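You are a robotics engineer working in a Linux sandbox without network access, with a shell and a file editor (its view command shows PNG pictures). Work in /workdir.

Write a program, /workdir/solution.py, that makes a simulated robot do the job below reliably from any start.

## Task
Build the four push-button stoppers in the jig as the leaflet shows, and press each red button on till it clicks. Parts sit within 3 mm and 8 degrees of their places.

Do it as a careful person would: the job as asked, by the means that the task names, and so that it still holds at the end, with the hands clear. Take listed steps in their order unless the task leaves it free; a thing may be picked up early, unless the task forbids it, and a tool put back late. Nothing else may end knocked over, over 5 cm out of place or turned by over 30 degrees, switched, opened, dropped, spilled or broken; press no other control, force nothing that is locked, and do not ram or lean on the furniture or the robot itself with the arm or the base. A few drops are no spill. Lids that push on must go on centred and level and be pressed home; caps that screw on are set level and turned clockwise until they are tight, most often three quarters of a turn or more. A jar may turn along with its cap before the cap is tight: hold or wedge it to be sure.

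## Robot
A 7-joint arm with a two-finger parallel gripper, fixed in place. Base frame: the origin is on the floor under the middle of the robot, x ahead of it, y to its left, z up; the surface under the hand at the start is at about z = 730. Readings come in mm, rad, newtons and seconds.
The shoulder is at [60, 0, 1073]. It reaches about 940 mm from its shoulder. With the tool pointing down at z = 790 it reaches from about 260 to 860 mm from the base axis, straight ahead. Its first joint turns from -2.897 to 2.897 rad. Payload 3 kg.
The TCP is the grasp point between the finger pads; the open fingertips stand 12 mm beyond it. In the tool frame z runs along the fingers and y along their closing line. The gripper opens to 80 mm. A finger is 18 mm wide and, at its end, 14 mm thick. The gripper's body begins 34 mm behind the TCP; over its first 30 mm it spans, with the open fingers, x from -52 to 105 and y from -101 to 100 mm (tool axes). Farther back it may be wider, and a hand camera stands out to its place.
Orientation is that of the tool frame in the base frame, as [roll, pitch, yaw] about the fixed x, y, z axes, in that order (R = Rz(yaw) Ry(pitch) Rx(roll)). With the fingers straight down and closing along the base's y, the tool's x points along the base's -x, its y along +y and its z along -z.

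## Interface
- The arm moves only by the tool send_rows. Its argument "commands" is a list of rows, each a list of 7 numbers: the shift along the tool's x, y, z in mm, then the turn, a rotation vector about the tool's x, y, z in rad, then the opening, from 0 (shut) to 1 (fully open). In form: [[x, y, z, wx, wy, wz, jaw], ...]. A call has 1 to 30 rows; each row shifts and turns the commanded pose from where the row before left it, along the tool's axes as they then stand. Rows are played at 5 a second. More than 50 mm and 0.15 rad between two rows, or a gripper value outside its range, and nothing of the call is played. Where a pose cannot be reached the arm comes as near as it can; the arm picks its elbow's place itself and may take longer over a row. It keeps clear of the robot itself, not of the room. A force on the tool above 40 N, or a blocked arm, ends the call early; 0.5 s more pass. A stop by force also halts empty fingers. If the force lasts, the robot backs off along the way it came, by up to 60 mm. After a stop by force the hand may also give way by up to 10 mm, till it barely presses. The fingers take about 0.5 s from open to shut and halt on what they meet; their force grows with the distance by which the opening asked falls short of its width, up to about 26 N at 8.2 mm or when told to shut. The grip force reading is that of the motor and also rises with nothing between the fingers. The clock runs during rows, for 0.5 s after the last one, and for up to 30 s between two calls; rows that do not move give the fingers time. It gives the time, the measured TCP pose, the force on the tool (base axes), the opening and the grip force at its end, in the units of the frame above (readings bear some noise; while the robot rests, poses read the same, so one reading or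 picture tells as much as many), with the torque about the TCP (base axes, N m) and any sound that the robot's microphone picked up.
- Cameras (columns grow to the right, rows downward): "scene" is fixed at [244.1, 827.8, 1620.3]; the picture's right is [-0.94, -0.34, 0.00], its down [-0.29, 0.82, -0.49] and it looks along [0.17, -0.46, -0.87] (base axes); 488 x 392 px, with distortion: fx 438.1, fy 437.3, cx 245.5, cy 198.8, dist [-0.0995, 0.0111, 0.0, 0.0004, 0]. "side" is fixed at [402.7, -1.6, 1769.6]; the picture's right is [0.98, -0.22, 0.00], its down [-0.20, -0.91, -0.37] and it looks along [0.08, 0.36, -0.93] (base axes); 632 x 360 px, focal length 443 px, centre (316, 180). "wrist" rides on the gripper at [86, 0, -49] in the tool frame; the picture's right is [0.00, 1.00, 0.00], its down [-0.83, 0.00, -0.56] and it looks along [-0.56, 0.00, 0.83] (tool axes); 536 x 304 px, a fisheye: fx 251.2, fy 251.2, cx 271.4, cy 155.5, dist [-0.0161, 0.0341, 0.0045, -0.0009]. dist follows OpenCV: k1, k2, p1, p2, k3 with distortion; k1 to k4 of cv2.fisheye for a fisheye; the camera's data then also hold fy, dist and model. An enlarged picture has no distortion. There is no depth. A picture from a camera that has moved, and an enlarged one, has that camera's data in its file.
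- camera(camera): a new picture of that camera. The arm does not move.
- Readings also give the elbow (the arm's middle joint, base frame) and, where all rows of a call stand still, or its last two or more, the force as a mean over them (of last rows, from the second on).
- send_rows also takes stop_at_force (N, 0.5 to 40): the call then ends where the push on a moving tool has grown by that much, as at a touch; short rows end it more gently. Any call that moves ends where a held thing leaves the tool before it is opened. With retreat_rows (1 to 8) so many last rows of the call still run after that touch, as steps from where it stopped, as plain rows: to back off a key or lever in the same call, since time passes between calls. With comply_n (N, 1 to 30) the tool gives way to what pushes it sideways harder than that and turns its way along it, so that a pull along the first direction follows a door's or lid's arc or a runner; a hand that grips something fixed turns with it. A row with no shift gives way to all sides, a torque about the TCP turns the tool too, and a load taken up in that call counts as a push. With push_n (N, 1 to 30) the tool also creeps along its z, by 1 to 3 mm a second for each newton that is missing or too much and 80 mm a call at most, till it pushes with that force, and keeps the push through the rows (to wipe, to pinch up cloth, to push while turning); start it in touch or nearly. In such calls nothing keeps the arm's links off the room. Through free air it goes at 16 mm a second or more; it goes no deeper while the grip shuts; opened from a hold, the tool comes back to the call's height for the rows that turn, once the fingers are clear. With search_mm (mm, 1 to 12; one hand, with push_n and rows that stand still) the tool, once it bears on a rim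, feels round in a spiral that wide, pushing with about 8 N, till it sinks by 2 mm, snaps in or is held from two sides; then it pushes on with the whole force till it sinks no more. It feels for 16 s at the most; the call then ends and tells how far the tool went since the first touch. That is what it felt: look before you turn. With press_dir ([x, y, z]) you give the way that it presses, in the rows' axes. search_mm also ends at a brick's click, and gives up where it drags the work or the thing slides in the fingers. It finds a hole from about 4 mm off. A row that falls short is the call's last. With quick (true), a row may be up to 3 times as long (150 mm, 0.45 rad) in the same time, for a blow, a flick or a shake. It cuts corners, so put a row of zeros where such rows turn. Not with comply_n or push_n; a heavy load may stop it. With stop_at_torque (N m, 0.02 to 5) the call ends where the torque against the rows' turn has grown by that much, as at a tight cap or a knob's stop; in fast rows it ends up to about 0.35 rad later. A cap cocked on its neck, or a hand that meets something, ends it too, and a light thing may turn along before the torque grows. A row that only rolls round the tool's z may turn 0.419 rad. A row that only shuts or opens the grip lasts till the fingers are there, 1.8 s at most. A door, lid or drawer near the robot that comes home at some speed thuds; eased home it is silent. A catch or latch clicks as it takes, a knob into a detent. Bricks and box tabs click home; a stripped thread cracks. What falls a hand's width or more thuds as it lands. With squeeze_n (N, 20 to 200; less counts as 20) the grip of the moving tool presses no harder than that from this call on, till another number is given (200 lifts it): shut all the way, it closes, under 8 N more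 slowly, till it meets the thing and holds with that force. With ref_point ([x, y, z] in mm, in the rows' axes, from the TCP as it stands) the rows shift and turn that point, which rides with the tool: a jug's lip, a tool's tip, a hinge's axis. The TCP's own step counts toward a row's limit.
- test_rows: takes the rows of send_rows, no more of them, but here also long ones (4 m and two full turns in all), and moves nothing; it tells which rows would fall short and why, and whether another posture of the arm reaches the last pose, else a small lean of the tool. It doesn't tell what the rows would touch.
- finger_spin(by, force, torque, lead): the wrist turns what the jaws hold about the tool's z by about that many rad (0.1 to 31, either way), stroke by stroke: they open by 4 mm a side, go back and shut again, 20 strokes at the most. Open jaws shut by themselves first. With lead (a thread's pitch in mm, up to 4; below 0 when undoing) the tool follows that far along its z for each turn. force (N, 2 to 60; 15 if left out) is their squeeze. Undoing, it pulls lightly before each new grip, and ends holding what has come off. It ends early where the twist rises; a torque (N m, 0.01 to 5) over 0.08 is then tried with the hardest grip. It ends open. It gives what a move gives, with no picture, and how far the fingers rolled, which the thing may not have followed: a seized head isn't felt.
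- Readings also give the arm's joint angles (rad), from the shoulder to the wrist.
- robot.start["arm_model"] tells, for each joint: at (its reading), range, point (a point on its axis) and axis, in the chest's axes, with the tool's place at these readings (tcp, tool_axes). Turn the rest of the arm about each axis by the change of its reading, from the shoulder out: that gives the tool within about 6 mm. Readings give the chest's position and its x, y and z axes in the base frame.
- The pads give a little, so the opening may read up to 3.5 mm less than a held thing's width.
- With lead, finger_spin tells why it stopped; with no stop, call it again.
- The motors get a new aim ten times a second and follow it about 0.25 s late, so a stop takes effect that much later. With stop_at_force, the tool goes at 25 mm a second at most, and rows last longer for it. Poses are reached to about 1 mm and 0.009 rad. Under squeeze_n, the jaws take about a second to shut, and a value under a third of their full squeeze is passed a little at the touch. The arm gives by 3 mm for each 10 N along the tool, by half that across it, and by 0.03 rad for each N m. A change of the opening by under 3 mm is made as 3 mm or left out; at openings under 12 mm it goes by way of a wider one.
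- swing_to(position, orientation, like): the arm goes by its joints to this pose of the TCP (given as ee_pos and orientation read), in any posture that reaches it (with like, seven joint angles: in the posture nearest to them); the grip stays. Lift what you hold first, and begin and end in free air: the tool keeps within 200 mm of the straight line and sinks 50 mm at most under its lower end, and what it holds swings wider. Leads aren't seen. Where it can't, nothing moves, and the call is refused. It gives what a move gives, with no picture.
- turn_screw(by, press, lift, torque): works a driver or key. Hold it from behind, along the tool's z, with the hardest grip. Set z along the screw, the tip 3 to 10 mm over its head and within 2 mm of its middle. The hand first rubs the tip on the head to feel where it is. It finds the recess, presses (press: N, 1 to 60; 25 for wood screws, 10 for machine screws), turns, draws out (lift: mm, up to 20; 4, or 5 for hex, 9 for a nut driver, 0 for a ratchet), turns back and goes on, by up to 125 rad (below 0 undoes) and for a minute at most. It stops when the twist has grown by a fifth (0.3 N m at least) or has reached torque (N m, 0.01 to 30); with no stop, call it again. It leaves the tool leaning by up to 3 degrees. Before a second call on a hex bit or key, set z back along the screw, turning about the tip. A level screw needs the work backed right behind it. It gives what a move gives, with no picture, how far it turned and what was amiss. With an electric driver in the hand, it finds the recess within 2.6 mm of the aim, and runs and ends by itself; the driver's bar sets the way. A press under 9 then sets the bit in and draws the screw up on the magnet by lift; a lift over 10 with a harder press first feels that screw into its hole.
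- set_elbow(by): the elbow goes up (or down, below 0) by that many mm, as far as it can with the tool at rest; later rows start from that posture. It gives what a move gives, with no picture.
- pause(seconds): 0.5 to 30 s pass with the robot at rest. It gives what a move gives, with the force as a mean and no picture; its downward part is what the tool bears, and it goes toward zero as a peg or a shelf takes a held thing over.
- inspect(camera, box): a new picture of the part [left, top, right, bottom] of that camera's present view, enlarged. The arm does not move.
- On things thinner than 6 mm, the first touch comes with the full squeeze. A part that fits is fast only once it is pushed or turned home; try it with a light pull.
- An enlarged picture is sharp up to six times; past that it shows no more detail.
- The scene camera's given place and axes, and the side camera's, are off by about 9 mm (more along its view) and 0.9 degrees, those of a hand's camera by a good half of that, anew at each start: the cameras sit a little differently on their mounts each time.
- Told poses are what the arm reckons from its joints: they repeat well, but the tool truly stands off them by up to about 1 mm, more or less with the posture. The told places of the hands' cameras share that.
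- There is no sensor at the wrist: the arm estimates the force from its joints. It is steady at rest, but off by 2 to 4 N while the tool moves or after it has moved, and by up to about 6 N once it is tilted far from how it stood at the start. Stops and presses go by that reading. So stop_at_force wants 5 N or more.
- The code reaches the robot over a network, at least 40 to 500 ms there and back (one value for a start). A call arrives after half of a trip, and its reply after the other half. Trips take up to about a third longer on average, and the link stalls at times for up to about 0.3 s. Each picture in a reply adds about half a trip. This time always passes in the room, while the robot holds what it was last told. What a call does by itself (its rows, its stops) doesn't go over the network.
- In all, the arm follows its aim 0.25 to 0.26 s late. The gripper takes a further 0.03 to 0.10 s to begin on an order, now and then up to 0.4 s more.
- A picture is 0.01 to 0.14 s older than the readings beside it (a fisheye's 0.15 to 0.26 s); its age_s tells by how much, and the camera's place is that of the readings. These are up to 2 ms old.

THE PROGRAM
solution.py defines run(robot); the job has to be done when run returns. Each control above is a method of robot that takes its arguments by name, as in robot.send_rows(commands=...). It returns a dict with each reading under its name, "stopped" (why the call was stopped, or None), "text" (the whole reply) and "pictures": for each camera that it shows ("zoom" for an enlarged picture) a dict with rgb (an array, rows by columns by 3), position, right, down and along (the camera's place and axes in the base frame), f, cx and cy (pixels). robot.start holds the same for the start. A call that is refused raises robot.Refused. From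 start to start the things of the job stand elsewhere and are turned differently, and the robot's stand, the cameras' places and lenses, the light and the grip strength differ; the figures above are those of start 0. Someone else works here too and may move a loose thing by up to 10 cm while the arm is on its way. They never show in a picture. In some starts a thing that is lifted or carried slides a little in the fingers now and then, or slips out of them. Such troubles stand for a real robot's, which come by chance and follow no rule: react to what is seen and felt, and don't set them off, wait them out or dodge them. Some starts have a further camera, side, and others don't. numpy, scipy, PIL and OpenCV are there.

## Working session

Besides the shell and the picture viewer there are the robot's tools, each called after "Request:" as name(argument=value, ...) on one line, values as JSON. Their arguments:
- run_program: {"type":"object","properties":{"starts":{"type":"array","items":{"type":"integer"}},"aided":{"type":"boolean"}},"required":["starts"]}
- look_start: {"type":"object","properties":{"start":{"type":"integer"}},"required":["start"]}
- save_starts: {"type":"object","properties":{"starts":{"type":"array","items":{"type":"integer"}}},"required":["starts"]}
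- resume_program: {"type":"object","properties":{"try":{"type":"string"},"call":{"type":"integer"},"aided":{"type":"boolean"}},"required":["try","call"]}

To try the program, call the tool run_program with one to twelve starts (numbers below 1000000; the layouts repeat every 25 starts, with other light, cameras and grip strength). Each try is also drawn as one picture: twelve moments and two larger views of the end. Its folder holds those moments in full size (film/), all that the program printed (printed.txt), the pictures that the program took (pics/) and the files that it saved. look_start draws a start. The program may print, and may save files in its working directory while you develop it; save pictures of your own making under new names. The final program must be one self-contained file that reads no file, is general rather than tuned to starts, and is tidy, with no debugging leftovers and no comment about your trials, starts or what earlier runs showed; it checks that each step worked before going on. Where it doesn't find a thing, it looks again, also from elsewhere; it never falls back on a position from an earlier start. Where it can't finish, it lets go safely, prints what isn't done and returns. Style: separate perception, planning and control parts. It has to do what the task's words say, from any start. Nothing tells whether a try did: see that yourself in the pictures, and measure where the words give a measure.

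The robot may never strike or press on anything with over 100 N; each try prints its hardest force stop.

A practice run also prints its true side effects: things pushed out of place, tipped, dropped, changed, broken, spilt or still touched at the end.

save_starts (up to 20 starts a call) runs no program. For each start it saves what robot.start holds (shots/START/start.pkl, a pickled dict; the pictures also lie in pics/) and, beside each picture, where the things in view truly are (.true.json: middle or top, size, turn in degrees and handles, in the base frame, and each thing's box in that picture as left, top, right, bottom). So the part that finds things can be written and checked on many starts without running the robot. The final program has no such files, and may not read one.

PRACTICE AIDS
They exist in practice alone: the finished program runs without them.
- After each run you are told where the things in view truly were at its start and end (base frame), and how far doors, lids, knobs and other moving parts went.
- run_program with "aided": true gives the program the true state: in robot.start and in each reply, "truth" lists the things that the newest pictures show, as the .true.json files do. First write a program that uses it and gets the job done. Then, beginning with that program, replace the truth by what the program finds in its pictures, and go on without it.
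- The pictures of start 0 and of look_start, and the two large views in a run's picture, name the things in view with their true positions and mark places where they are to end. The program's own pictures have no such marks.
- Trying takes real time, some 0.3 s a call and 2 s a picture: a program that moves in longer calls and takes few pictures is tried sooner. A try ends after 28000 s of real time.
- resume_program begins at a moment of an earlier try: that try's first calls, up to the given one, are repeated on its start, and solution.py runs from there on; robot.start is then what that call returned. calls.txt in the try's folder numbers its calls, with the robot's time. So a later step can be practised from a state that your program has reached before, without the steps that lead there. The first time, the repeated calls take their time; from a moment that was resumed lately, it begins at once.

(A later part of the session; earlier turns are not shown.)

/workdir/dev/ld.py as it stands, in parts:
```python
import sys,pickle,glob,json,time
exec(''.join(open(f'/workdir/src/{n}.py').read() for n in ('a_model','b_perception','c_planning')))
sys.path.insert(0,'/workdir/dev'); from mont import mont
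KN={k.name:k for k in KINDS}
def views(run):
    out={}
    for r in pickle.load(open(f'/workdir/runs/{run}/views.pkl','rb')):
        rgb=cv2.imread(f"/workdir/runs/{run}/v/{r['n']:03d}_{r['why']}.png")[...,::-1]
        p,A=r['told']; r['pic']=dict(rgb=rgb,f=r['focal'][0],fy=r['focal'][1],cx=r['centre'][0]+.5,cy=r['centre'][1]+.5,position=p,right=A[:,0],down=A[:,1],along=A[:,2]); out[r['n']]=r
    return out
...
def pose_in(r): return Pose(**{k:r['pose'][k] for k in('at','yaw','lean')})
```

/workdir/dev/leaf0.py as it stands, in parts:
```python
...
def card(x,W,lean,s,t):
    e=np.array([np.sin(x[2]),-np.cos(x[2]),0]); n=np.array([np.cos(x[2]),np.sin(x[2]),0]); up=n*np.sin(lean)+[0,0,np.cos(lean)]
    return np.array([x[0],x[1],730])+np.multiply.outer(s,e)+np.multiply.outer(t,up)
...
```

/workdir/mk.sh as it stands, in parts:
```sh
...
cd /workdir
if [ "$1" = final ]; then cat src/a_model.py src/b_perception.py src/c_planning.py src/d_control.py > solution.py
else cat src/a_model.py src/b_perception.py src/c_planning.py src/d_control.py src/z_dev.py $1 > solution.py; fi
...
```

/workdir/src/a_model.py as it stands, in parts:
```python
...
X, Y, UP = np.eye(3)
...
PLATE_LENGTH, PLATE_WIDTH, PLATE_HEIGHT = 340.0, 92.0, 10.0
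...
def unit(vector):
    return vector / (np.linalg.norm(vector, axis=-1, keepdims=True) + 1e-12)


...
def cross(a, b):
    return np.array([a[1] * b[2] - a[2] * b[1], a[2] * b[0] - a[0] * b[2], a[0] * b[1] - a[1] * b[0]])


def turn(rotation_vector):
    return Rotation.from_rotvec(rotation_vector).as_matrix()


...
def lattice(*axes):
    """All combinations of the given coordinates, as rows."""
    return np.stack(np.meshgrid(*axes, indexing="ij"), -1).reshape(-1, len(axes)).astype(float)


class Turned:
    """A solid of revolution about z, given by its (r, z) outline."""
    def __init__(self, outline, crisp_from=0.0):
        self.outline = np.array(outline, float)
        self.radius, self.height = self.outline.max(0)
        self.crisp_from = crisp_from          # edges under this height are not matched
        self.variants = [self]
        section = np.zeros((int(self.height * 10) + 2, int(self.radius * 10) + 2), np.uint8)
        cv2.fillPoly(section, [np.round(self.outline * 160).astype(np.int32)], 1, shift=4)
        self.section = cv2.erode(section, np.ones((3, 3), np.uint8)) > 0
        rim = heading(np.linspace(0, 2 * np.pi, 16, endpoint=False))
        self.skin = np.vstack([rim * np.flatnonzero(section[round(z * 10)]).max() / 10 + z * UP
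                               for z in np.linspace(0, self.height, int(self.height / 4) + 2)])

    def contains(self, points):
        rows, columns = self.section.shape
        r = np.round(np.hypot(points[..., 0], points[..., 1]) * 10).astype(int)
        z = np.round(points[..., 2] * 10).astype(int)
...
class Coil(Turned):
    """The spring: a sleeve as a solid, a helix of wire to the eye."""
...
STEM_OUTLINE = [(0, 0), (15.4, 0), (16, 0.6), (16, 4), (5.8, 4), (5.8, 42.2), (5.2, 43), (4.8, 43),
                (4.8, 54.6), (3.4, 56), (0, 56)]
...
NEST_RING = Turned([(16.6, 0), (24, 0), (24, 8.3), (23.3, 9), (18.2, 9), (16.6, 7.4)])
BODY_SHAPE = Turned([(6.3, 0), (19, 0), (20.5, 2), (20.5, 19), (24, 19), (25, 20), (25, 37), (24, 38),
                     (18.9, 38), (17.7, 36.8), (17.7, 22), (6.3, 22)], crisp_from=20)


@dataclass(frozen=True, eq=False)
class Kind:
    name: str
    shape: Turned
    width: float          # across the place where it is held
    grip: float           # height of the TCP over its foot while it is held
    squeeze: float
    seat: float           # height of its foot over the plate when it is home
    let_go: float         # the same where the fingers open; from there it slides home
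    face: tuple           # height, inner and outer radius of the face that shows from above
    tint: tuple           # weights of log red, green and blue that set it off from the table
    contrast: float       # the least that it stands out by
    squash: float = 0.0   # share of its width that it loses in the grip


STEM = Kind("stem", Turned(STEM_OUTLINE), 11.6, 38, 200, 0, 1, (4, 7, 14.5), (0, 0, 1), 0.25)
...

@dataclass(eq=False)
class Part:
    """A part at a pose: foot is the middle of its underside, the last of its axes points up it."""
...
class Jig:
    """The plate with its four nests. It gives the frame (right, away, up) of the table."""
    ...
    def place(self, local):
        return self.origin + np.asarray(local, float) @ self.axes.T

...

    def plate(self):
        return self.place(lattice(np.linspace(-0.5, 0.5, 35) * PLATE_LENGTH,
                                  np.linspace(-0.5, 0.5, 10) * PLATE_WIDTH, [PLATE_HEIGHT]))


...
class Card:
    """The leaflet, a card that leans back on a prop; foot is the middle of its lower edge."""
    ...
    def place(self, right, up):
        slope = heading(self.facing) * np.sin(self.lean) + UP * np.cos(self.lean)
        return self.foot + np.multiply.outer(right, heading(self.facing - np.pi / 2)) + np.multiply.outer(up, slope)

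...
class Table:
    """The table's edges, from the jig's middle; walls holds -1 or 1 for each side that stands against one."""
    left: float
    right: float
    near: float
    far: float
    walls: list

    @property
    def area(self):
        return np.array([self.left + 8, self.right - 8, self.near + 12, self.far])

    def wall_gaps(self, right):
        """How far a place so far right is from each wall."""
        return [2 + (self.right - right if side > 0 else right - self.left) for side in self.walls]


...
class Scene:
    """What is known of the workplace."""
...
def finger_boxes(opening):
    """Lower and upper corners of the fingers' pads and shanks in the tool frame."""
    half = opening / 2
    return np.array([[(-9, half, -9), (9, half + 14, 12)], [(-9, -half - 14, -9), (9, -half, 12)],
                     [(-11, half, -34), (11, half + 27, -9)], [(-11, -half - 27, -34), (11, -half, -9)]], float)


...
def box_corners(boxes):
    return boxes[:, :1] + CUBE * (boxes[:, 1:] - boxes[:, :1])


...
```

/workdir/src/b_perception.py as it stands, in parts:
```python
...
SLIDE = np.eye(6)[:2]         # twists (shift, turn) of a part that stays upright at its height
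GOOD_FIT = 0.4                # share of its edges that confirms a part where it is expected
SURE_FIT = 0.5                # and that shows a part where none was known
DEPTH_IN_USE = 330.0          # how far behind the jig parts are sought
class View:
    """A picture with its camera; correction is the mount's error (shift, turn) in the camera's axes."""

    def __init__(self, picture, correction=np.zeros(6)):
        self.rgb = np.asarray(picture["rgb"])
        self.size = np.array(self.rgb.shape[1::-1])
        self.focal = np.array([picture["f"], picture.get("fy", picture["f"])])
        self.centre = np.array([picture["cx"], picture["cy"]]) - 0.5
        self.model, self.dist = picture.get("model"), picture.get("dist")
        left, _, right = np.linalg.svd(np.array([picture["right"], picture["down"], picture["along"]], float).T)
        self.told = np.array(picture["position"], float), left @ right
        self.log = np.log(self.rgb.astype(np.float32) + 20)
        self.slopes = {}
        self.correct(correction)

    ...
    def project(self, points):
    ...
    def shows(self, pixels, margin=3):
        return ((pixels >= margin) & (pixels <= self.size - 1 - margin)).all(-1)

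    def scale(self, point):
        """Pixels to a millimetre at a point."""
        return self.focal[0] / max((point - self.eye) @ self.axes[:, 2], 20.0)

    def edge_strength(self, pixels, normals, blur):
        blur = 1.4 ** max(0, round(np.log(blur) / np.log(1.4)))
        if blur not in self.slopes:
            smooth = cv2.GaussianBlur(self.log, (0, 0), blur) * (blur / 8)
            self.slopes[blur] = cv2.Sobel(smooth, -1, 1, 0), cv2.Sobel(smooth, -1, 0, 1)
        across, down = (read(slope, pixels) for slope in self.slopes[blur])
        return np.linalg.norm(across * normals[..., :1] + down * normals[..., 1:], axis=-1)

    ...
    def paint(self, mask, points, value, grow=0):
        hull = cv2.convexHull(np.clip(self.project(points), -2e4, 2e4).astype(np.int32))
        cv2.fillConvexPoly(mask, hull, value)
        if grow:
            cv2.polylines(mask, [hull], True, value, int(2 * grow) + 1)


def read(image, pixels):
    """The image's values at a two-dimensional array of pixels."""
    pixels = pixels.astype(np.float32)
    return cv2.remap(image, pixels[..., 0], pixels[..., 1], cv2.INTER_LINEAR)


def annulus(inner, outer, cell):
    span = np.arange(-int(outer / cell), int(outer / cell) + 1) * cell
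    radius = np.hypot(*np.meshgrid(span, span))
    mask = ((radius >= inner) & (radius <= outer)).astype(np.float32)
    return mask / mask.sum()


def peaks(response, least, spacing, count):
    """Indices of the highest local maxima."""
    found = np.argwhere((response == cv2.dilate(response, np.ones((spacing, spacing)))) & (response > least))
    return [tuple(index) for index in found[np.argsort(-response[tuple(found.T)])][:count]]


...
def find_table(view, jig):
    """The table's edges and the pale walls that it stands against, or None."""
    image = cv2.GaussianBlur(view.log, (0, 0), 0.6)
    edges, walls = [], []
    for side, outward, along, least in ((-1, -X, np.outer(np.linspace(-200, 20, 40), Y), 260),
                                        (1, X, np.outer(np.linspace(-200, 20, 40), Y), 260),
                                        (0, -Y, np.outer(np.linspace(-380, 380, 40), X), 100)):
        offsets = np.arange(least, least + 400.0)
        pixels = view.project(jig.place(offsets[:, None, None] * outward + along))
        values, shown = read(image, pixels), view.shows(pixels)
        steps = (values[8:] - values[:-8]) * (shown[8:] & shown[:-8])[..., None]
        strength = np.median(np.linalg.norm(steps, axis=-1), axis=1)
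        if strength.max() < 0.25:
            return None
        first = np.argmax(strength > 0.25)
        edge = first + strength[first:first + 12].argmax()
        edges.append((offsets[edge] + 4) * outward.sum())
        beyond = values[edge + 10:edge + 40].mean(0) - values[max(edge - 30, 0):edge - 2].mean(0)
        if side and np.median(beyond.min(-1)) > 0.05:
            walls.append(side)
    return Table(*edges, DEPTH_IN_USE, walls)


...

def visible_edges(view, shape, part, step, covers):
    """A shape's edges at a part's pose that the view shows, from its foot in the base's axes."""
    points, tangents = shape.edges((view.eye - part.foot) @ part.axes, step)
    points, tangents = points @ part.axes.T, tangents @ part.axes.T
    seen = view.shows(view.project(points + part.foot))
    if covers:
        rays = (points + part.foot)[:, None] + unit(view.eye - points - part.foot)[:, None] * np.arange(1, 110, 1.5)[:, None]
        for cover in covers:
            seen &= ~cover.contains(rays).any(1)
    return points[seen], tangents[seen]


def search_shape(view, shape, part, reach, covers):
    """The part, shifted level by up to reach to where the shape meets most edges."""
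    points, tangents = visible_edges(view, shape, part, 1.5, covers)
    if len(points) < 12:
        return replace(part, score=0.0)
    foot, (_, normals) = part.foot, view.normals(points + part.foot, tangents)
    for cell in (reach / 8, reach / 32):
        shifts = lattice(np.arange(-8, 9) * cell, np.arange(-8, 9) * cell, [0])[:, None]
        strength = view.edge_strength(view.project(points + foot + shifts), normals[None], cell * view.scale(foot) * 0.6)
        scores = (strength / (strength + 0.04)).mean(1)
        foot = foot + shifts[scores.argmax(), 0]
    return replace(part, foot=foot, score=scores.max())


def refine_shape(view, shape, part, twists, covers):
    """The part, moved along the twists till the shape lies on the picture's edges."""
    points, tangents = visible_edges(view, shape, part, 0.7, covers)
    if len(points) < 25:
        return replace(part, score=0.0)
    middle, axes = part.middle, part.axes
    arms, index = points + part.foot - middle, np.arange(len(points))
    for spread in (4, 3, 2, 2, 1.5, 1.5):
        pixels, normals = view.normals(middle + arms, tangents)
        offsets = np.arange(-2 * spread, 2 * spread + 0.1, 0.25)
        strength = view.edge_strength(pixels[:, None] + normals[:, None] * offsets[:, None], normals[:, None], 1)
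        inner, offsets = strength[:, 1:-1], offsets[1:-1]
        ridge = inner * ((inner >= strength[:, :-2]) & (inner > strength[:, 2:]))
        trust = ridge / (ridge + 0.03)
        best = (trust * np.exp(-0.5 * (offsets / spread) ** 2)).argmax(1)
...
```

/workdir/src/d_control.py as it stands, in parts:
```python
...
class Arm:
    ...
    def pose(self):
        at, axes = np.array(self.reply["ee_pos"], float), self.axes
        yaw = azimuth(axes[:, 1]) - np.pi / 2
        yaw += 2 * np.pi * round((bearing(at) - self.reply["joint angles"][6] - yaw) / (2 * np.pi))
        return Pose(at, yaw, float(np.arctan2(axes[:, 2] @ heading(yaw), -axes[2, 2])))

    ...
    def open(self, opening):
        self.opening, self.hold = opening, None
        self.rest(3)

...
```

View /tmp/m2.png

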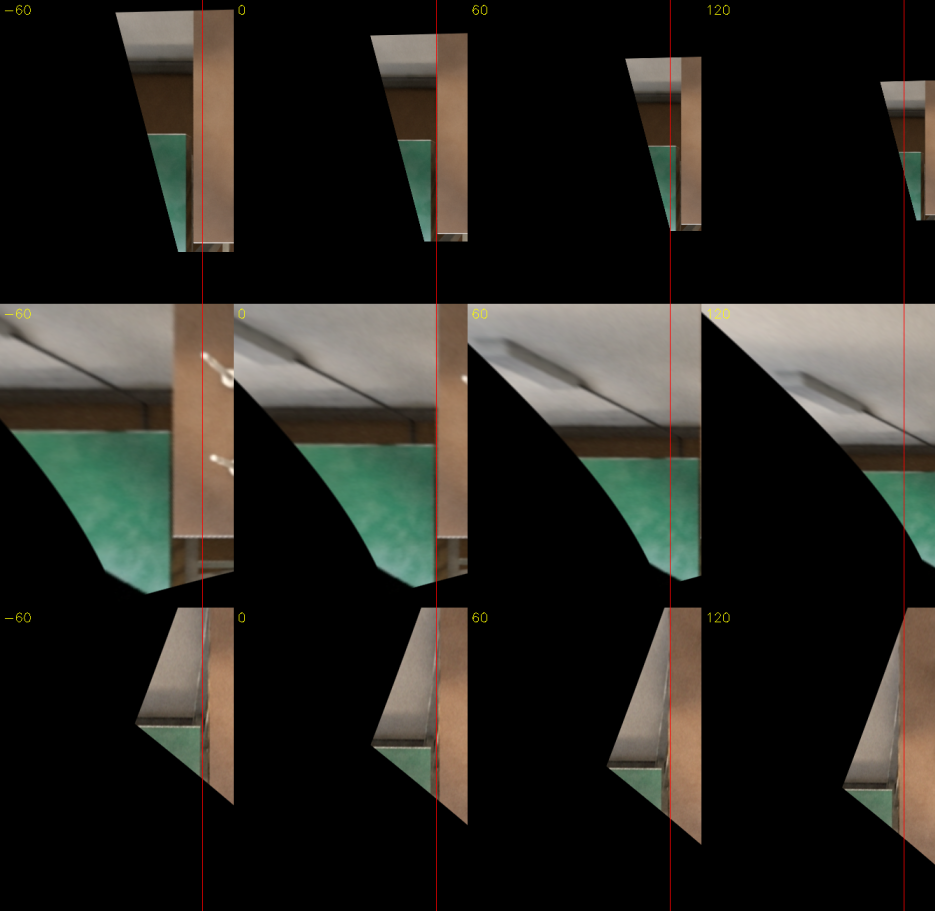

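```bash
cd /workdir; cp -r src /workdir/dev/src_v2; python3 - <<'E'
def sub(f,a,b):
    s=open(f).read(); assert s.count(a)==1,(f,a); open(f,'w').write(s.replace(a,b))
A='src/a_model.py'; B='src/b_perception.py'
# ---------------- model
sub(A,'''                               for z in np.linspace(0, self.height, int(self.height / 4) + 2)])
''','''                               for z in np.linspace(0, self.height, int(self.height / 4) + 2)])
        across = np.arange(-self.radius, self.radius, 2.0)
        flesh = lattice(across, across, np.arange(1, self.height, 3.0))
        self.flesh = flesh[self.contains(flesh)]
''')
s=open(A).read(); i=s.index('@dataclass(frozen=True, eq=False)\nclass Kind'); j=s.index('@dataclass(eq=False)\nclass Nest')
s=s[:i]+'''SEAL_SHAPE = Turned([(7.4, 0), (14.2, 0), (15, 0.8), (15, 8.2), (14.2, 9), (7.4, 9), (6.4, 8), (6.4, 1)])
BUTTON_SHAPE = Turned([(0, 6), (5, 6), (5, 0), (15.6, 0), (17, 1.4), (17, 15.5), (15.4, 17), (0, 17)])


@dataclass(frozen=True, eq=False)
class Kind:
    name: str
    shape: Turned
    width: float          # across the band by which it is held
    hub: float            # height of that band's middle over its foot
    grip: float           # height of the TCP over its foot while it is put in
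    seat: float           # height of its foot over the plate when it is home
    let_go: float         # the same where the fingers open; from there it slides home
    face: tuple           # height, inner and outer radius of the face that shows from above
    tint: tuple           # weights of log red, green and blue that set it off from the table
    contrast: float       # the least that it stands out by
    squeeze: float = 200
    squash: float = 0.0   # share of its width that it loses in the grip
    reversible: bool = False


STEM = Kind("stem", Turned(STEM_OUTLINE), 11.6, hub=28, grip=38, seat=0, let_go=1,
            face=(4, 7, 14.5), tint=(0, 0, 1), contrast=0.25)
SEAL = Kind("seal", SEAL_SHAPE, 30, hub=4.5, grip=13.7, seat=4, let_go=17,
            face=(9, 8, 13.5), tint=(-1, 0, 1), contrast=0.5, squeeze=20, squash=0.05, reversible=True)
CREAM_BODY = Kind("cream body", BODY_SHAPE, 50, hub=28.5, grip=30, seat=13, let_go=14.5,
                  face=(38, 19.5, 23.5), tint=(0, 0, 1), contrast=0.2)
BLACK_BODY = replace(CREAM_BODY, name="black body", face=(38, 12, 23.5), tint=(-1, 0, 0), contrast=0.35)
SPRING = Kind("spring", Coil(), 15.8, hub=6.8, grip=14.5, seat=35, let_go=50,
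              face=(7, 0, 9), tint=(0, 0, 0), contrast=0.02, squeeze=20, reversible=True)
BUTTON = Kind("button", BUTTON_SHAPE, 34, hub=8.5, grip=17.5, seat=50, let_go=50,
              face=(17, 0, 14), tint=(1, -0.5, -0.5), contrast=0.2)
KINDS = (CREAM_BODY, BLACK_BODY, STEM, SEAL, BUTTON, SPRING)


@dataclass(eq=False)
class Part:
    """A part at a pose: foot is the middle of its underside, the last of its axes points up it."""
    kind: Kind
    foot: np.ndarray
    axes: np.ndarray = field(default_factory=lambda: np.eye(3))
    score: float = 0.0        # the share of its edges that was seen
    evidence: float = 0.0     # the length of those edges, less that of the ones that were not

    @classmethod
    def about(cls, kind, middle, axes):
        return cls(kind, middle - axes[:, 2] * kind.shape.height / 2, axes)

    @property
    def middle(self):
        return self.foot + self.axes[:, 2] * self.kind.shape.height / 2

    @property
    def tilt(self):
        cosine = abs(self.axes[2, 2]) if self.kind.reversible else self.axes[2, 2]
        return float(np.arccos(np.clip(cosine, -1, 1)))

    @property
    def bottom(self):
        return self.skin()[:, 2].min()

    def moved(self, shift):
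        return replace(self, foot=self.foot + shift)

    def skin(self):
        return self.foot + self.kind.shape.skin @ self.axes.T

    def contains(self, points):
        return self.kind.shape.contains((points - self.foot) @ self.axes)


'''+s[j:]
s=s.replace('crisp_from=20)\n\n\nSEAL_SHAPE','crisp_from=20)\nSEAL_SHAPE')
s=s.replace('''    def plate(self):
        return self.place(lattice(np.linspace(-0.5, 0.5, 35) * PLATE_LENGTH,
                                  np.linspace(-0.5, 0.5, 10) * PLATE_WIDTH, [PLATE_HEIGHT]))
''','''    def plate(self, height=PLATE_HEIGHT):
        return self.place(lattice(np.linspace(-0.5, 0.5, 35) * PLATE_LENGTH,
                                  np.linspace(-0.5, 0.5, 10) * PLATE_WIDTH, [height]))

    def ground(self, points, margin=0.0):
        """The height of the table or of the plate under the points."""
        on_plate = (abs(self.local(points)[..., :2]) < np.array([PLATE_LENGTH, PLATE_WIDTH]) / 2 + margin).all(-1)
        return self.table + PLATE_HEIGHT * on_plate
''')
s=s.replace('''    walls: list

''','''    walls: list
    colour: np.ndarray        # log red, green and blue

''')
open(A,'w').write(s)

# ---------------- perception
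sub(B,'''    def __init__(self, picture, correction=np.zeros(6)):
        self.rgb = np.asarray(picture["rgb"])
''','''    def __init__(self, picture, correction=np.zeros(6), covers=()):
        self.rgb = np.asarray(picture["rgb"])
        self.covers = list(covers)            # the fingers, and what they hold
''')
sub(B,"    return Table(*edges, DEPTH_IN_USE, walls)",'''    top = view.project(jig.place(lattice(np.linspace(-300, 300, 20), np.linspace(-180, -70, 6), [0])))
    return Table(*edges, DEPTH_IN_USE, walls, np.median(read(image, top[None])[0], axis=0))''')
s=open(B).read(); i=s.index('def visible_edges')
s=s[:i]+'''def visible_edges(view, shape, part, step, covers):
    """A shape's edges at a part's pose that the view shows, from its foot in the base's axes."""
    points, tangents = shape.edges((view.eye - part.foot) @ part.axes, step)
    points, tangents = points @ part.axes.T, tangents @ part.axes.T
    pixels = view.project(points + part.foot)
    cells = np.round(pixels / max(0.7 * step * view.scale(part.foot), 1.0)) @ [1, 1e4]
    distinct = np.unique(cells, return_index=True)[1]
    distinct = distinct[view.shows(pixels[distinct])]
    points, tangents = points[distinct], tangents[distinct]
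    sight, seen = unit(view.eye - points - part.foot), np.ones(len(points), bool)
    for cover in view.covers + list(covers):
        if view.may_hide(cover, part):
            seen &= ~cover.contains((points + part.foot)[:, None] + sight[:, None] * np.arange(1, 110, 1.5)[:, None]).any(1)
    return points[seen], tangents[seen]


def search_shape(view, shape, part, reach, covers):
    """The part, shifted level by up to reach to where the shape meets most edges."""
    points, tangents = visible_edges(view, shape, part, 1.5, covers)
    if len(points) < 12:
        return replace(part, score=0.0, evidence=-np.inf)
    foot, (_, normals) = part.foot, view.normals(points + part.foot, tangents)
    for cell, count in ((reach / 8, 8), (reach / 32, 4)):
        steps = np.arange(-count, count + 1) * cell
        shifts = lattice(steps, steps, [0])[:, None]
        strength = view.edge_strength(view.project(points + foot + shifts), normals[None], cell * view.scale(foot) * 0.6)
        scores = (strength / (strength + 0.04)).mean(1)
        foot = foot + shifts[scores.argmax(), 0]
    return replace(part, foot=foot, score=scores.max(), evidence=(scores.max() - 0.3) * len(points))


def match_edges(view, middle, arms, tangents, spread, twists):
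    """Finds the picture's edges near the given ones.

    Gives how far off they lie, how far to trust each, whether it counts as seen, and how each twist moves it.
    """
    pixels, normals = view.normals(middle + arms, tangents)
    offsets = np.arange(-2 * spread, 2 * spread + 0.1, 0.25)
    strength = view.edge_strength(pixels[:, None] + normals[:, None] * offsets[:, None], normals[:, None], 1)
    inner, offsets = strength[:, 1:-1], offsets[1:-1]
    ridge = inner * ((inner >= strength[:, :-2]) & (inner > strength[:, 2:]))
    best = (ridge / (ridge + 0.03) * np.exp(-0.5 * (offsets / spread) ** 2)).argmax(1)
    errors, ridge = offsets[best], ridge[np.arange(len(best)), best]
    weights = (ridge / (ridge + 0.03)) ** 2 / (1 + (2 * errors / spread) ** 2)
    slopes = np.stack([((view.project(middle + arms + 0.01 * (twist[:3] + np.cross(twist[3:], arms))) - pixels)
                        * normals).sum(1) * 100 for twist in twists], 1)
    return errors, weights, (abs(errors) < 1.5) & (ridge > 0.015), slopes


def refine_shape(views, shape, part, twists, covers):
    """The part, moved along the twists till the shape lies on the pictures' edges."""
    edges = [visible_edges(view, shape, part, 0.7, covers) for view in views]
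    if min(len(points) for points, _ in edges) < 25:
        return replace(part, score=0.0, evidence=-np.inf)
    middle, swing = part.middle, np.eye(3)
    for spread in (4, 3, 3, 2, 2, 1.5, 1.5):
        matches = [match_edges(view, middle, (points + part.foot - part.middle) @ swing.T, tangents @ swing.T, spread, twists)
                   for view, (points, tangents) in zip(views, edges)]
        errors, weights, seen, slopes = (np.concatenate(column) for column in zip(*matches))
        step = np.linalg.solve(slopes.T @ (slopes * weights[:, None]) + np.eye(len(twists)), slopes.T @ (weights * errors)) @ twists
        middle, swing = middle + step[:3], turn(step[3:]) @ swing
    return replace(Part.about(part.kind, middle, swing @ part.axes), score=seen.mean(), evidence=0.7 * (seen - 0.4).sum())


def fit_part(view, part, reach, twists=SLIDE, covers=(), shape=None):
    """The part's pose in a view, from a guess."""
    tries = [(search_shape(view, variant, part, reach, covers), variant) for variant in (shape or part.kind.shape).variants]
    tries.sort(key=lambda found: -found[0].score)
    return max((refine_shape([view], variant, found, twists, covers) for found, variant in tries[:3]), key=lambda fit: fit.score)


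def fit_held(view, expected, tool):
    """The pose of a held part, which may have slid along the pads or swung between them."""
    squash = expected.kind.squash
    pressed = replace(expected, axes=tool @ np.diag([1 + 0.6 * squash, 1 - squash, 1]) @ tool.T @ expected.axes)
    twists = np.vstack([FREE[:3], np.concatenate([np.zeros(3), tool[:, 1] / 15])])

    def fit_from(drop, pitch):
        guess = Part.about(pressed.kind, pressed.middle - drop * UP, turn(pitch * tool[:, 1]) @ pressed.axes)
        return fit_part(view, fit_part(view, guess, 4, twists), 1, twists)

    best = fit_from(0, 0)
    if best.score < 0.55 or np.linalg.norm(best.foot - expected.foot) > 2.5:
        others = [fit_from(drop, pitch) for drop, pitch in ((3, 0), (6, 0), (11, 0), (-4, 0), (2, 0.3), (2, -0.3))]
        best = max([best] + others, key=lambda fit: fit.score + 0.06 * (fit is best))
    left, _, right = np.linalg.svd(best.axes)
    return replace(best, axes=left @ right)


def mask_out(view, scene, things):
    """Mask of the picture without the things (each a set of points), the leaflet, the table's edge and the hand."""
    mask, table = np.ones(view.rgb.shape[:2], np.uint8), scene.table
    edge = scene.jig.place(lattice(np.linspace(table.left, table.right, 40), [table.near - 25, table.near + 4], [0]))
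    for points in things + [scene.card.skin(), edge] + [cover.skin() for cover in view.covers]:
        ahead = points[(points - view.eye) @ view.axes[:, 2] > 15]
        if len(ahead) > 2:
            view.paint(mask, ahead, 0, grow=2 * view.scale(scene.jig.origin))
    return mask


def roughness(view):
    """How much fine detail there is about each pixel."""
    grey = view.log.mean(-1)
    return np.minimum(abs(cv2.GaussianBlur(grey, (0, 0), 0.8) - cv2.GaussianBlur(grey, (0, 0), 3.0)), 0.2)


class Ground:
    """An area (left, right, near, far) of the table at some height, as a view shows it."""

    CELL = 1.5

    def __init__(self, view, jig, area, height, mask):
        rights, aways = (np.arange(low - 40, high + 40, self.CELL) for low, high in (area[:2], area[2:]))
        local = lattice(rights, aways, [height]).reshape(len(rights), len(aways), 3)
        self.inside = ((local[..., :2] >= area[::2]) & (local[..., :2] <= area[1::2])).all(-1)
        self.points = jig.place(local)
        self.pixels, self.scale = view.project(self.points), view.scale(self.points.mean((0, 1)))
        self.valid = read(mask.astype(np.float32), self.pixels)

    def mean(self, feature, inner, outer):
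        """A feature's mean over a ring round each place, and the share of that ring that is seen."""
        values = read(cv2.GaussianBlur(feature, (0, 0), max(0.5, 0.5 * self.scale)), self.pixels) * self.valid
        kernel = annulus(inner, outer, self.CELL)
        share = cv2.filter2D(self.valid, -1, kernel)
        return cv2.filter2D(values, -1, kernel) / (share + 1e-3), share

    def best(self, response, least, count):
        return [self.points[index] for index in peaks(response * self.inside, least, 21, count)]


def likely_places(view, jig, kind, mask, area):
    """Feet of the places in an area where something stands out from the table as this kind does."""
    height, inner, outer = kind.face
    ground = Ground(view, jig, area, height, mask)
    feature = roughness(view) if kind is SPRING else view.log @ np.float32(kind.tint)
    face, face_seen = ground.mean(feature, inner, outer)
    around, around_seen = ground.mean(feature, kind.shape.radius + 5, kind.shape.radius + 11)
    response = (face - (2 if kind is SPRING else 1) * around) * ((face_seen > 0.7) & (around_seen > 0.35))
    return [point - height * UP for point in ground.best(response, kind.contrast, 6)]


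def has_tint(view, part, table):
    """Whether the picture has the part's colour where the part is taken to be."""
    if part.kind is SPRING:
        return True
    pixels = np.clip(view.project(part.foot + part.kind.shape.flesh @ part.axes.T), 0, view.size - 1)
    excess = read(view.log, pixels[None])[0] - table.colour
    colourful = np.median(abs(excess[:, 2] - excess[:, 0] - 0.2)) > 0.5
    return np.median(excess @ part.kind.tint) > part.kind.contrast and colourful <= (part.kind in (SEAL, BUTTON))


def is_right_way_up(view, part):
    """Whether a part that seems to stand upright does not rather stand on its head."""
    if part.kind.reversible or part.kind is STEM:
        return True
    return fit_part(view, Part.about(part.kind, part.middle, turn(np.pi * X)), 4).evidence < part.evidence


def overlap(part, other):
    return np.linalg.norm(part.middle - other.middle) < 0.7 * (part.kind.shape.radius + other.kind.shape.radius)


def spot_parts(view, scene, area):
    """The parts that stand upright in an area (left, right, near, far) of the bare table."""
    mask, parts = mask_out(view, scene, [scene.jig.plate()] + [nest.skin() for nest in scene.jig.nests]), []
    for kinds in (KINDS[:-1], KINDS[-1:]):          # the slight springs are sought in what is left
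        fits = [fit_part(view, Part(kind, foot), 4 if kind is SPRING else 12)
                for kind in kinds for foot in likely_places(view, scene.jig, kind, mask, area)]
        for part in sorted(fits, key=lambda fit: -fit.evidence):
            if part.score < SURE_FIT or read(mask, view.project(part.skin())[None]).mean() < 0.7:
                continue
            if has_tint(view, part, scene.table) and not any(overlap(part, other) for other in parts):
                view.paint(mask, part.skin(), 0, grow=2 * view.scale(part.foot))
                if is_right_way_up(view, part):
                    parts.append(part)
    return parts


def attitudes(kind):
    """Axes for all the ways that a fallen part may lie."""
    tilts = (0, 22, 45, 68, 90) if kind.reversible else (0, 25, 50, 77, 102, 130, 155, 180)
    return [turn(angle * UP) @ turn(tilt * Y) for tilt in np.radians(tilts)
            for angle in np.linspace(0, 2 * np.pi, 1 + int(20 * np.sin(tilt)), endpoint=False)]


def fit_any_way(view, scene, kind, middle, reach):
    """The likeliest poses of a part that lies in any way near a point, best first, each with its shape."""
    covers = scene.jig.nests + scene.loose
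    tries = [(search_shape(view, shape, Part.about(kind, middle, axes), reach, covers), shape)
             for axes in attitudes(kind) for shape in kind.shape.variants[::3]]
    tries.sort(key=lambda found: -found[0].evidence)
    fits = [(refine_shape([view], shape, refine_shape([view], shape, part, FREE, covers), FREE, covers), shape)
            for part, shape in tries[:10]]
    return sorted((fit for fit in fits if has_tint(view, fit[0], scene.table)), key=lambda fit: -fit[0].evidence)


def suspect_places(view, scene, kind, area):
    """Points in an area where a fallen part of this kind seems to lie, the likeliest first."""
    jig = scene.jig
    corners = jig.place(np.array([(-1, -1, 1), (1, -1, 1), (1, 1, 1), (-1, 1, 1)]) * [PLATE_LENGTH / 2, PLATE_WIDTH / 2, PLATE_HEIGHT])
    rim = [np.array([a, b, a - PLATE_HEIGHT * UP, b - PLATE_HEIGHT * UP]) for a, b in zip(corners, np.roll(corners, 1, 0))]
    known = [thing.skin() for thing in scene.loose + [part for nest in jig.nests for part in nest.parts]]
    mask = mask_out(view, scene, rim + known + [nest.floor + NEST_RING.skin for nest in jig.nests])
    ground = Ground(view, jig, area, 5 + kind.shape.radius * 0.7, mask)
    detail, seen = ground.mean(roughness(view), 0, kind.shape.radius + 3)
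    places = ground.best(detail * seen, 0.006, 5)
    for nest in jig.nests:
        if (abs(jig.local(nest.floor)[:2] - np.reshape(area, (2, 2)).mean(1)) < 50).all():
            places.append(nest.floor + (55 if nest.parts else 28) * UP)
    fits = [fit for place in places for fit, _ in fit_any_way(view, scene, kind, place, kind.shape.radius + 6)[:1]]
    return [fit.middle for fit in sorted(fits, key=lambda fit: -fit.evidence) if fit.score > GOOD_FIT]


def fit_fallen(views, scene, kind, middle):
    """The pose of a part near a point, from views of it from two sides; or None."""
    covers, fits = scene.jig.nests + scene.loose, []
    for view, other in (views, views[::-1]):
        for part, shape in fit_any_way(view, scene, kind, middle, kind.shape.radius + 6)[:4]:
            ray = unit(part.middle - view.eye)
            along = [search_shape(other, shape, part.moved(ray * depth), 1.5, covers) for depth in np.arange(-36, 37, 2.0)]
            depth = (max(along, key=lambda fit: fit.score).foot - part.foot) @ ray
            fit = refine_shape(views, shape, part.moved(ray * depth), FREE, covers)
            fits += [refine_shape(views, variant, fit, FREE, covers) for variant in kind.shape.variants]
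    taken = scene.loose + [part for nest in scene.jig.nests for part in nest.parts if part.kind is kind]
    fits = [fit for fit in fits if fit.score > GOOD_FIT and fit.bottom > scene.jig.table - 4
            and not any(np.linalg.norm(fit.middle - other.middle) < 6 for other in taken)]
    return max(fits, key=lambda fit: fit.evidence, default=None)


'''
s=s.replace('''GOOD_FIT = 0.4 ''','''FREE = np.diag([1, 1, 1, 0.06, 0.06, 0.06])       # and of one that may lie in any way
GOOD_FIT = 0.4 ''')
s=s.replace('''    def edge_strength(self''','''    def may_hide(self, thing, part):
        """Whether a thing comes near the line of sight to a part."""
        sight, offsets = unit(part.middle - self.eye), thing.skin() - self.eye
        aside = offsets - np.outer(offsets @ sight, sight)
        return np.linalg.norm(aside, axis=1).min() < np.hypot(part.kind.shape.radius, part.kind.shape.height / 2) + 15

    def edge_strength(self''')
open(B,'w').write(s)
s=open(A).read(); i=s.index('@dataclass\nclass Fingers')
s=s[:i]+'''@dataclass
class Block:
    """A box that rides with the tool and hides part of a picture."""
    pose: Pose
    box: np.ndarray

    def contains(self, points):
        local = (points - self.pose.at) @ self.pose.axes
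        return ((local > self.box[0] - [1.5, 0, 0]) & (local < self.box[1] + [1.5, 0, 1])).all(-1)

    def skin(self):
        return self.pose.at + box_corners(self.box[None] + [[-2], [2]])[0] @ self.pose.axes.T


'''
open(A,'w').write(s)
E
cat >> dev/ld.py <<'E'
def view_of(r): return View(r['pic'],r['corr'],[Block(pose_in(r),b) for b in finger_boxes(r['width'])])
def scene_in(r,V=None):
    s=r['scene']; t=dict(s['table']); t.setdefault('colour',None); sc=Scene(Jig(*s['jig']),Table(**t),Card(*s['card']),[Part(KN[k],f,a,c) for k,f,a,c in s['loose']])
    for n,(ax,ps) in zip(sc.jig.nests,s['nests']): n.axis=ax; n.parts=[Part(KN[k],f,a,c) for k,f,a,c in ps]
    return sc
def wpic(f):
    d=json.load(open(f[:-4]+'.json')); d['rgb']=cv2.imread(f)[...,::-1]; return d
def table_of(run,r): return find_table(View(wpic(sorted(glob.glob(f'/workdir/{run}/pics/*wrist.png'))[-1]),r['corr']),Jig(*r['scene']['jig']))
E
cat > dev/t_surv.py <<'E'
exec(open('dev/ld.py').read())
import collections
ST=collections.defaultdict(list)
for run in sorted(glob.glob(f'runs/{sys.argv[1]}*')):
    V=views(run[5:]); N=[n for n in V if V[n]['why']=='look_over'][:8]; T=table_of(run,V[N[0]]); t=time.time(); P=[]
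    known=scene_in(V[[n for n in V if V[n]['why']=='look_over'][8]]).loose
    for n in N:
        sc=scene_in(V[n]); sc.table=T; v=view_of(V[n]); Q=spot_parts(v,sc,T.area); P+=Q
        for p in Q:
            ex=read(v.log,np.clip(v.project(p.foot+p.kind.shape.flesh),0,v.size-1)[None])[0]-T.colour
            ST[p.kind.name].append((p.score,np.median(ex@p.kind.tint),np.median(abs(ex[:,2]-ex[:,0]-.2))))
    U=[]
    for p in sorted(P,key=lambda p:-p.score):
        if not any(overlap(p,q) for q in U): U.append(p)
    print(run,len(U),[sum(p.kind is k for p in U) for k in KINDS],'new',[(p.kind.name,sc.jig.local(p.foot)[:2].round().tolist(),round(p.score,2)) for p in U if not any(overlap(p,q) for q in known)],'lost',[(p.kind.name,sc.jig.local(p.foot)[:2].round().tolist()) for p in known if not any(overlap(p,q) for q in U)],round(time.time()-t))
for k in ST: a=np.array(ST[k]); print(k,len(a),*[np.percentile(a[:,i],[0,10,50,100]).round(2) for i in range(3)])
E
sed -i "s/,'c_planning')/,'c_planning')/" dev/ld.py; python3 dev/t_surv.py 01[45]
```

```text
runs/014_start10 20 [2, 2, 4, 4, 4, 4] new [] lost [] 11
runs/014_start4 19 [2, 2, 4, 4, 3, 4] new [] lost [('button', [231.0, -177.0])] 12
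runs/014_start6 21 [2, 2, 4, 4, 4, 5] new [('spring', [66.0, 78.0], np.float64(0.58))] lost [('spring', [-196.0, -253.0]), ('spring', [-50.0, -254.0]), ('spring', [69.0, -254.0]), ('spring', [95.0, -253.0]), ('spring', [371.0, -253.0])] 12
runs/015_start0 19 [2, 2, 4, 4, 3, 4] new [] lost [('button', [-50.0, 94.0])] 12
runs/015_start1 20 [2, 2, 4, 4, 4, 4] new [] lost [] 12
runs/015_start10 21 [2, 2, 4, 4, 4, 5] new [('spring', [420.0, 158.0], np.float64(0.56))] lost [] 12
runs/015_start2 20 [2, 2, 4, 4, 4, 4] new [] lost [] 14
runs/015_start4 19 [2, 2, 4, 4, 3, 4] new [] lost [('button', [231.0, -177.0])] 13
runs/015_start6 20 [2, 2, 4, 4, 4, 4] new [('stem', [-339.0, -122.0], np.float64(0.77))] lost [] 12
stem 98 [0.71 0.77 0.86 0.93] [0.33 0.44 0.6  1.01] [0.01 0.02 0.03 0.09]
seal 94 [0.67 0.72 0.83 0.99] [0.96 0.99 1.06 1.13] [0.76 0.79 0.86 0.93]
spring 118 [0.5  0.65 0.74 1.  ] [0. 0. 0. 0.] [0.02 0.03 0.05 0.96]
cream body 55 [0.68 0.71 0.76 0.83] [0.22 0.31 0.45 0.63] [0.03 0.03 0.04 0.09]
black body 46 [0.5  0.7  0.79 0.86] [0.67 0.91 1.09 1.17] [0.04 0.05 0.06 0.15]
button 66 [0.53 0.64 0.82 0.93] [0.33 0.56 0.72 0.81] [0.48 0.74 0.91 1.02]
```

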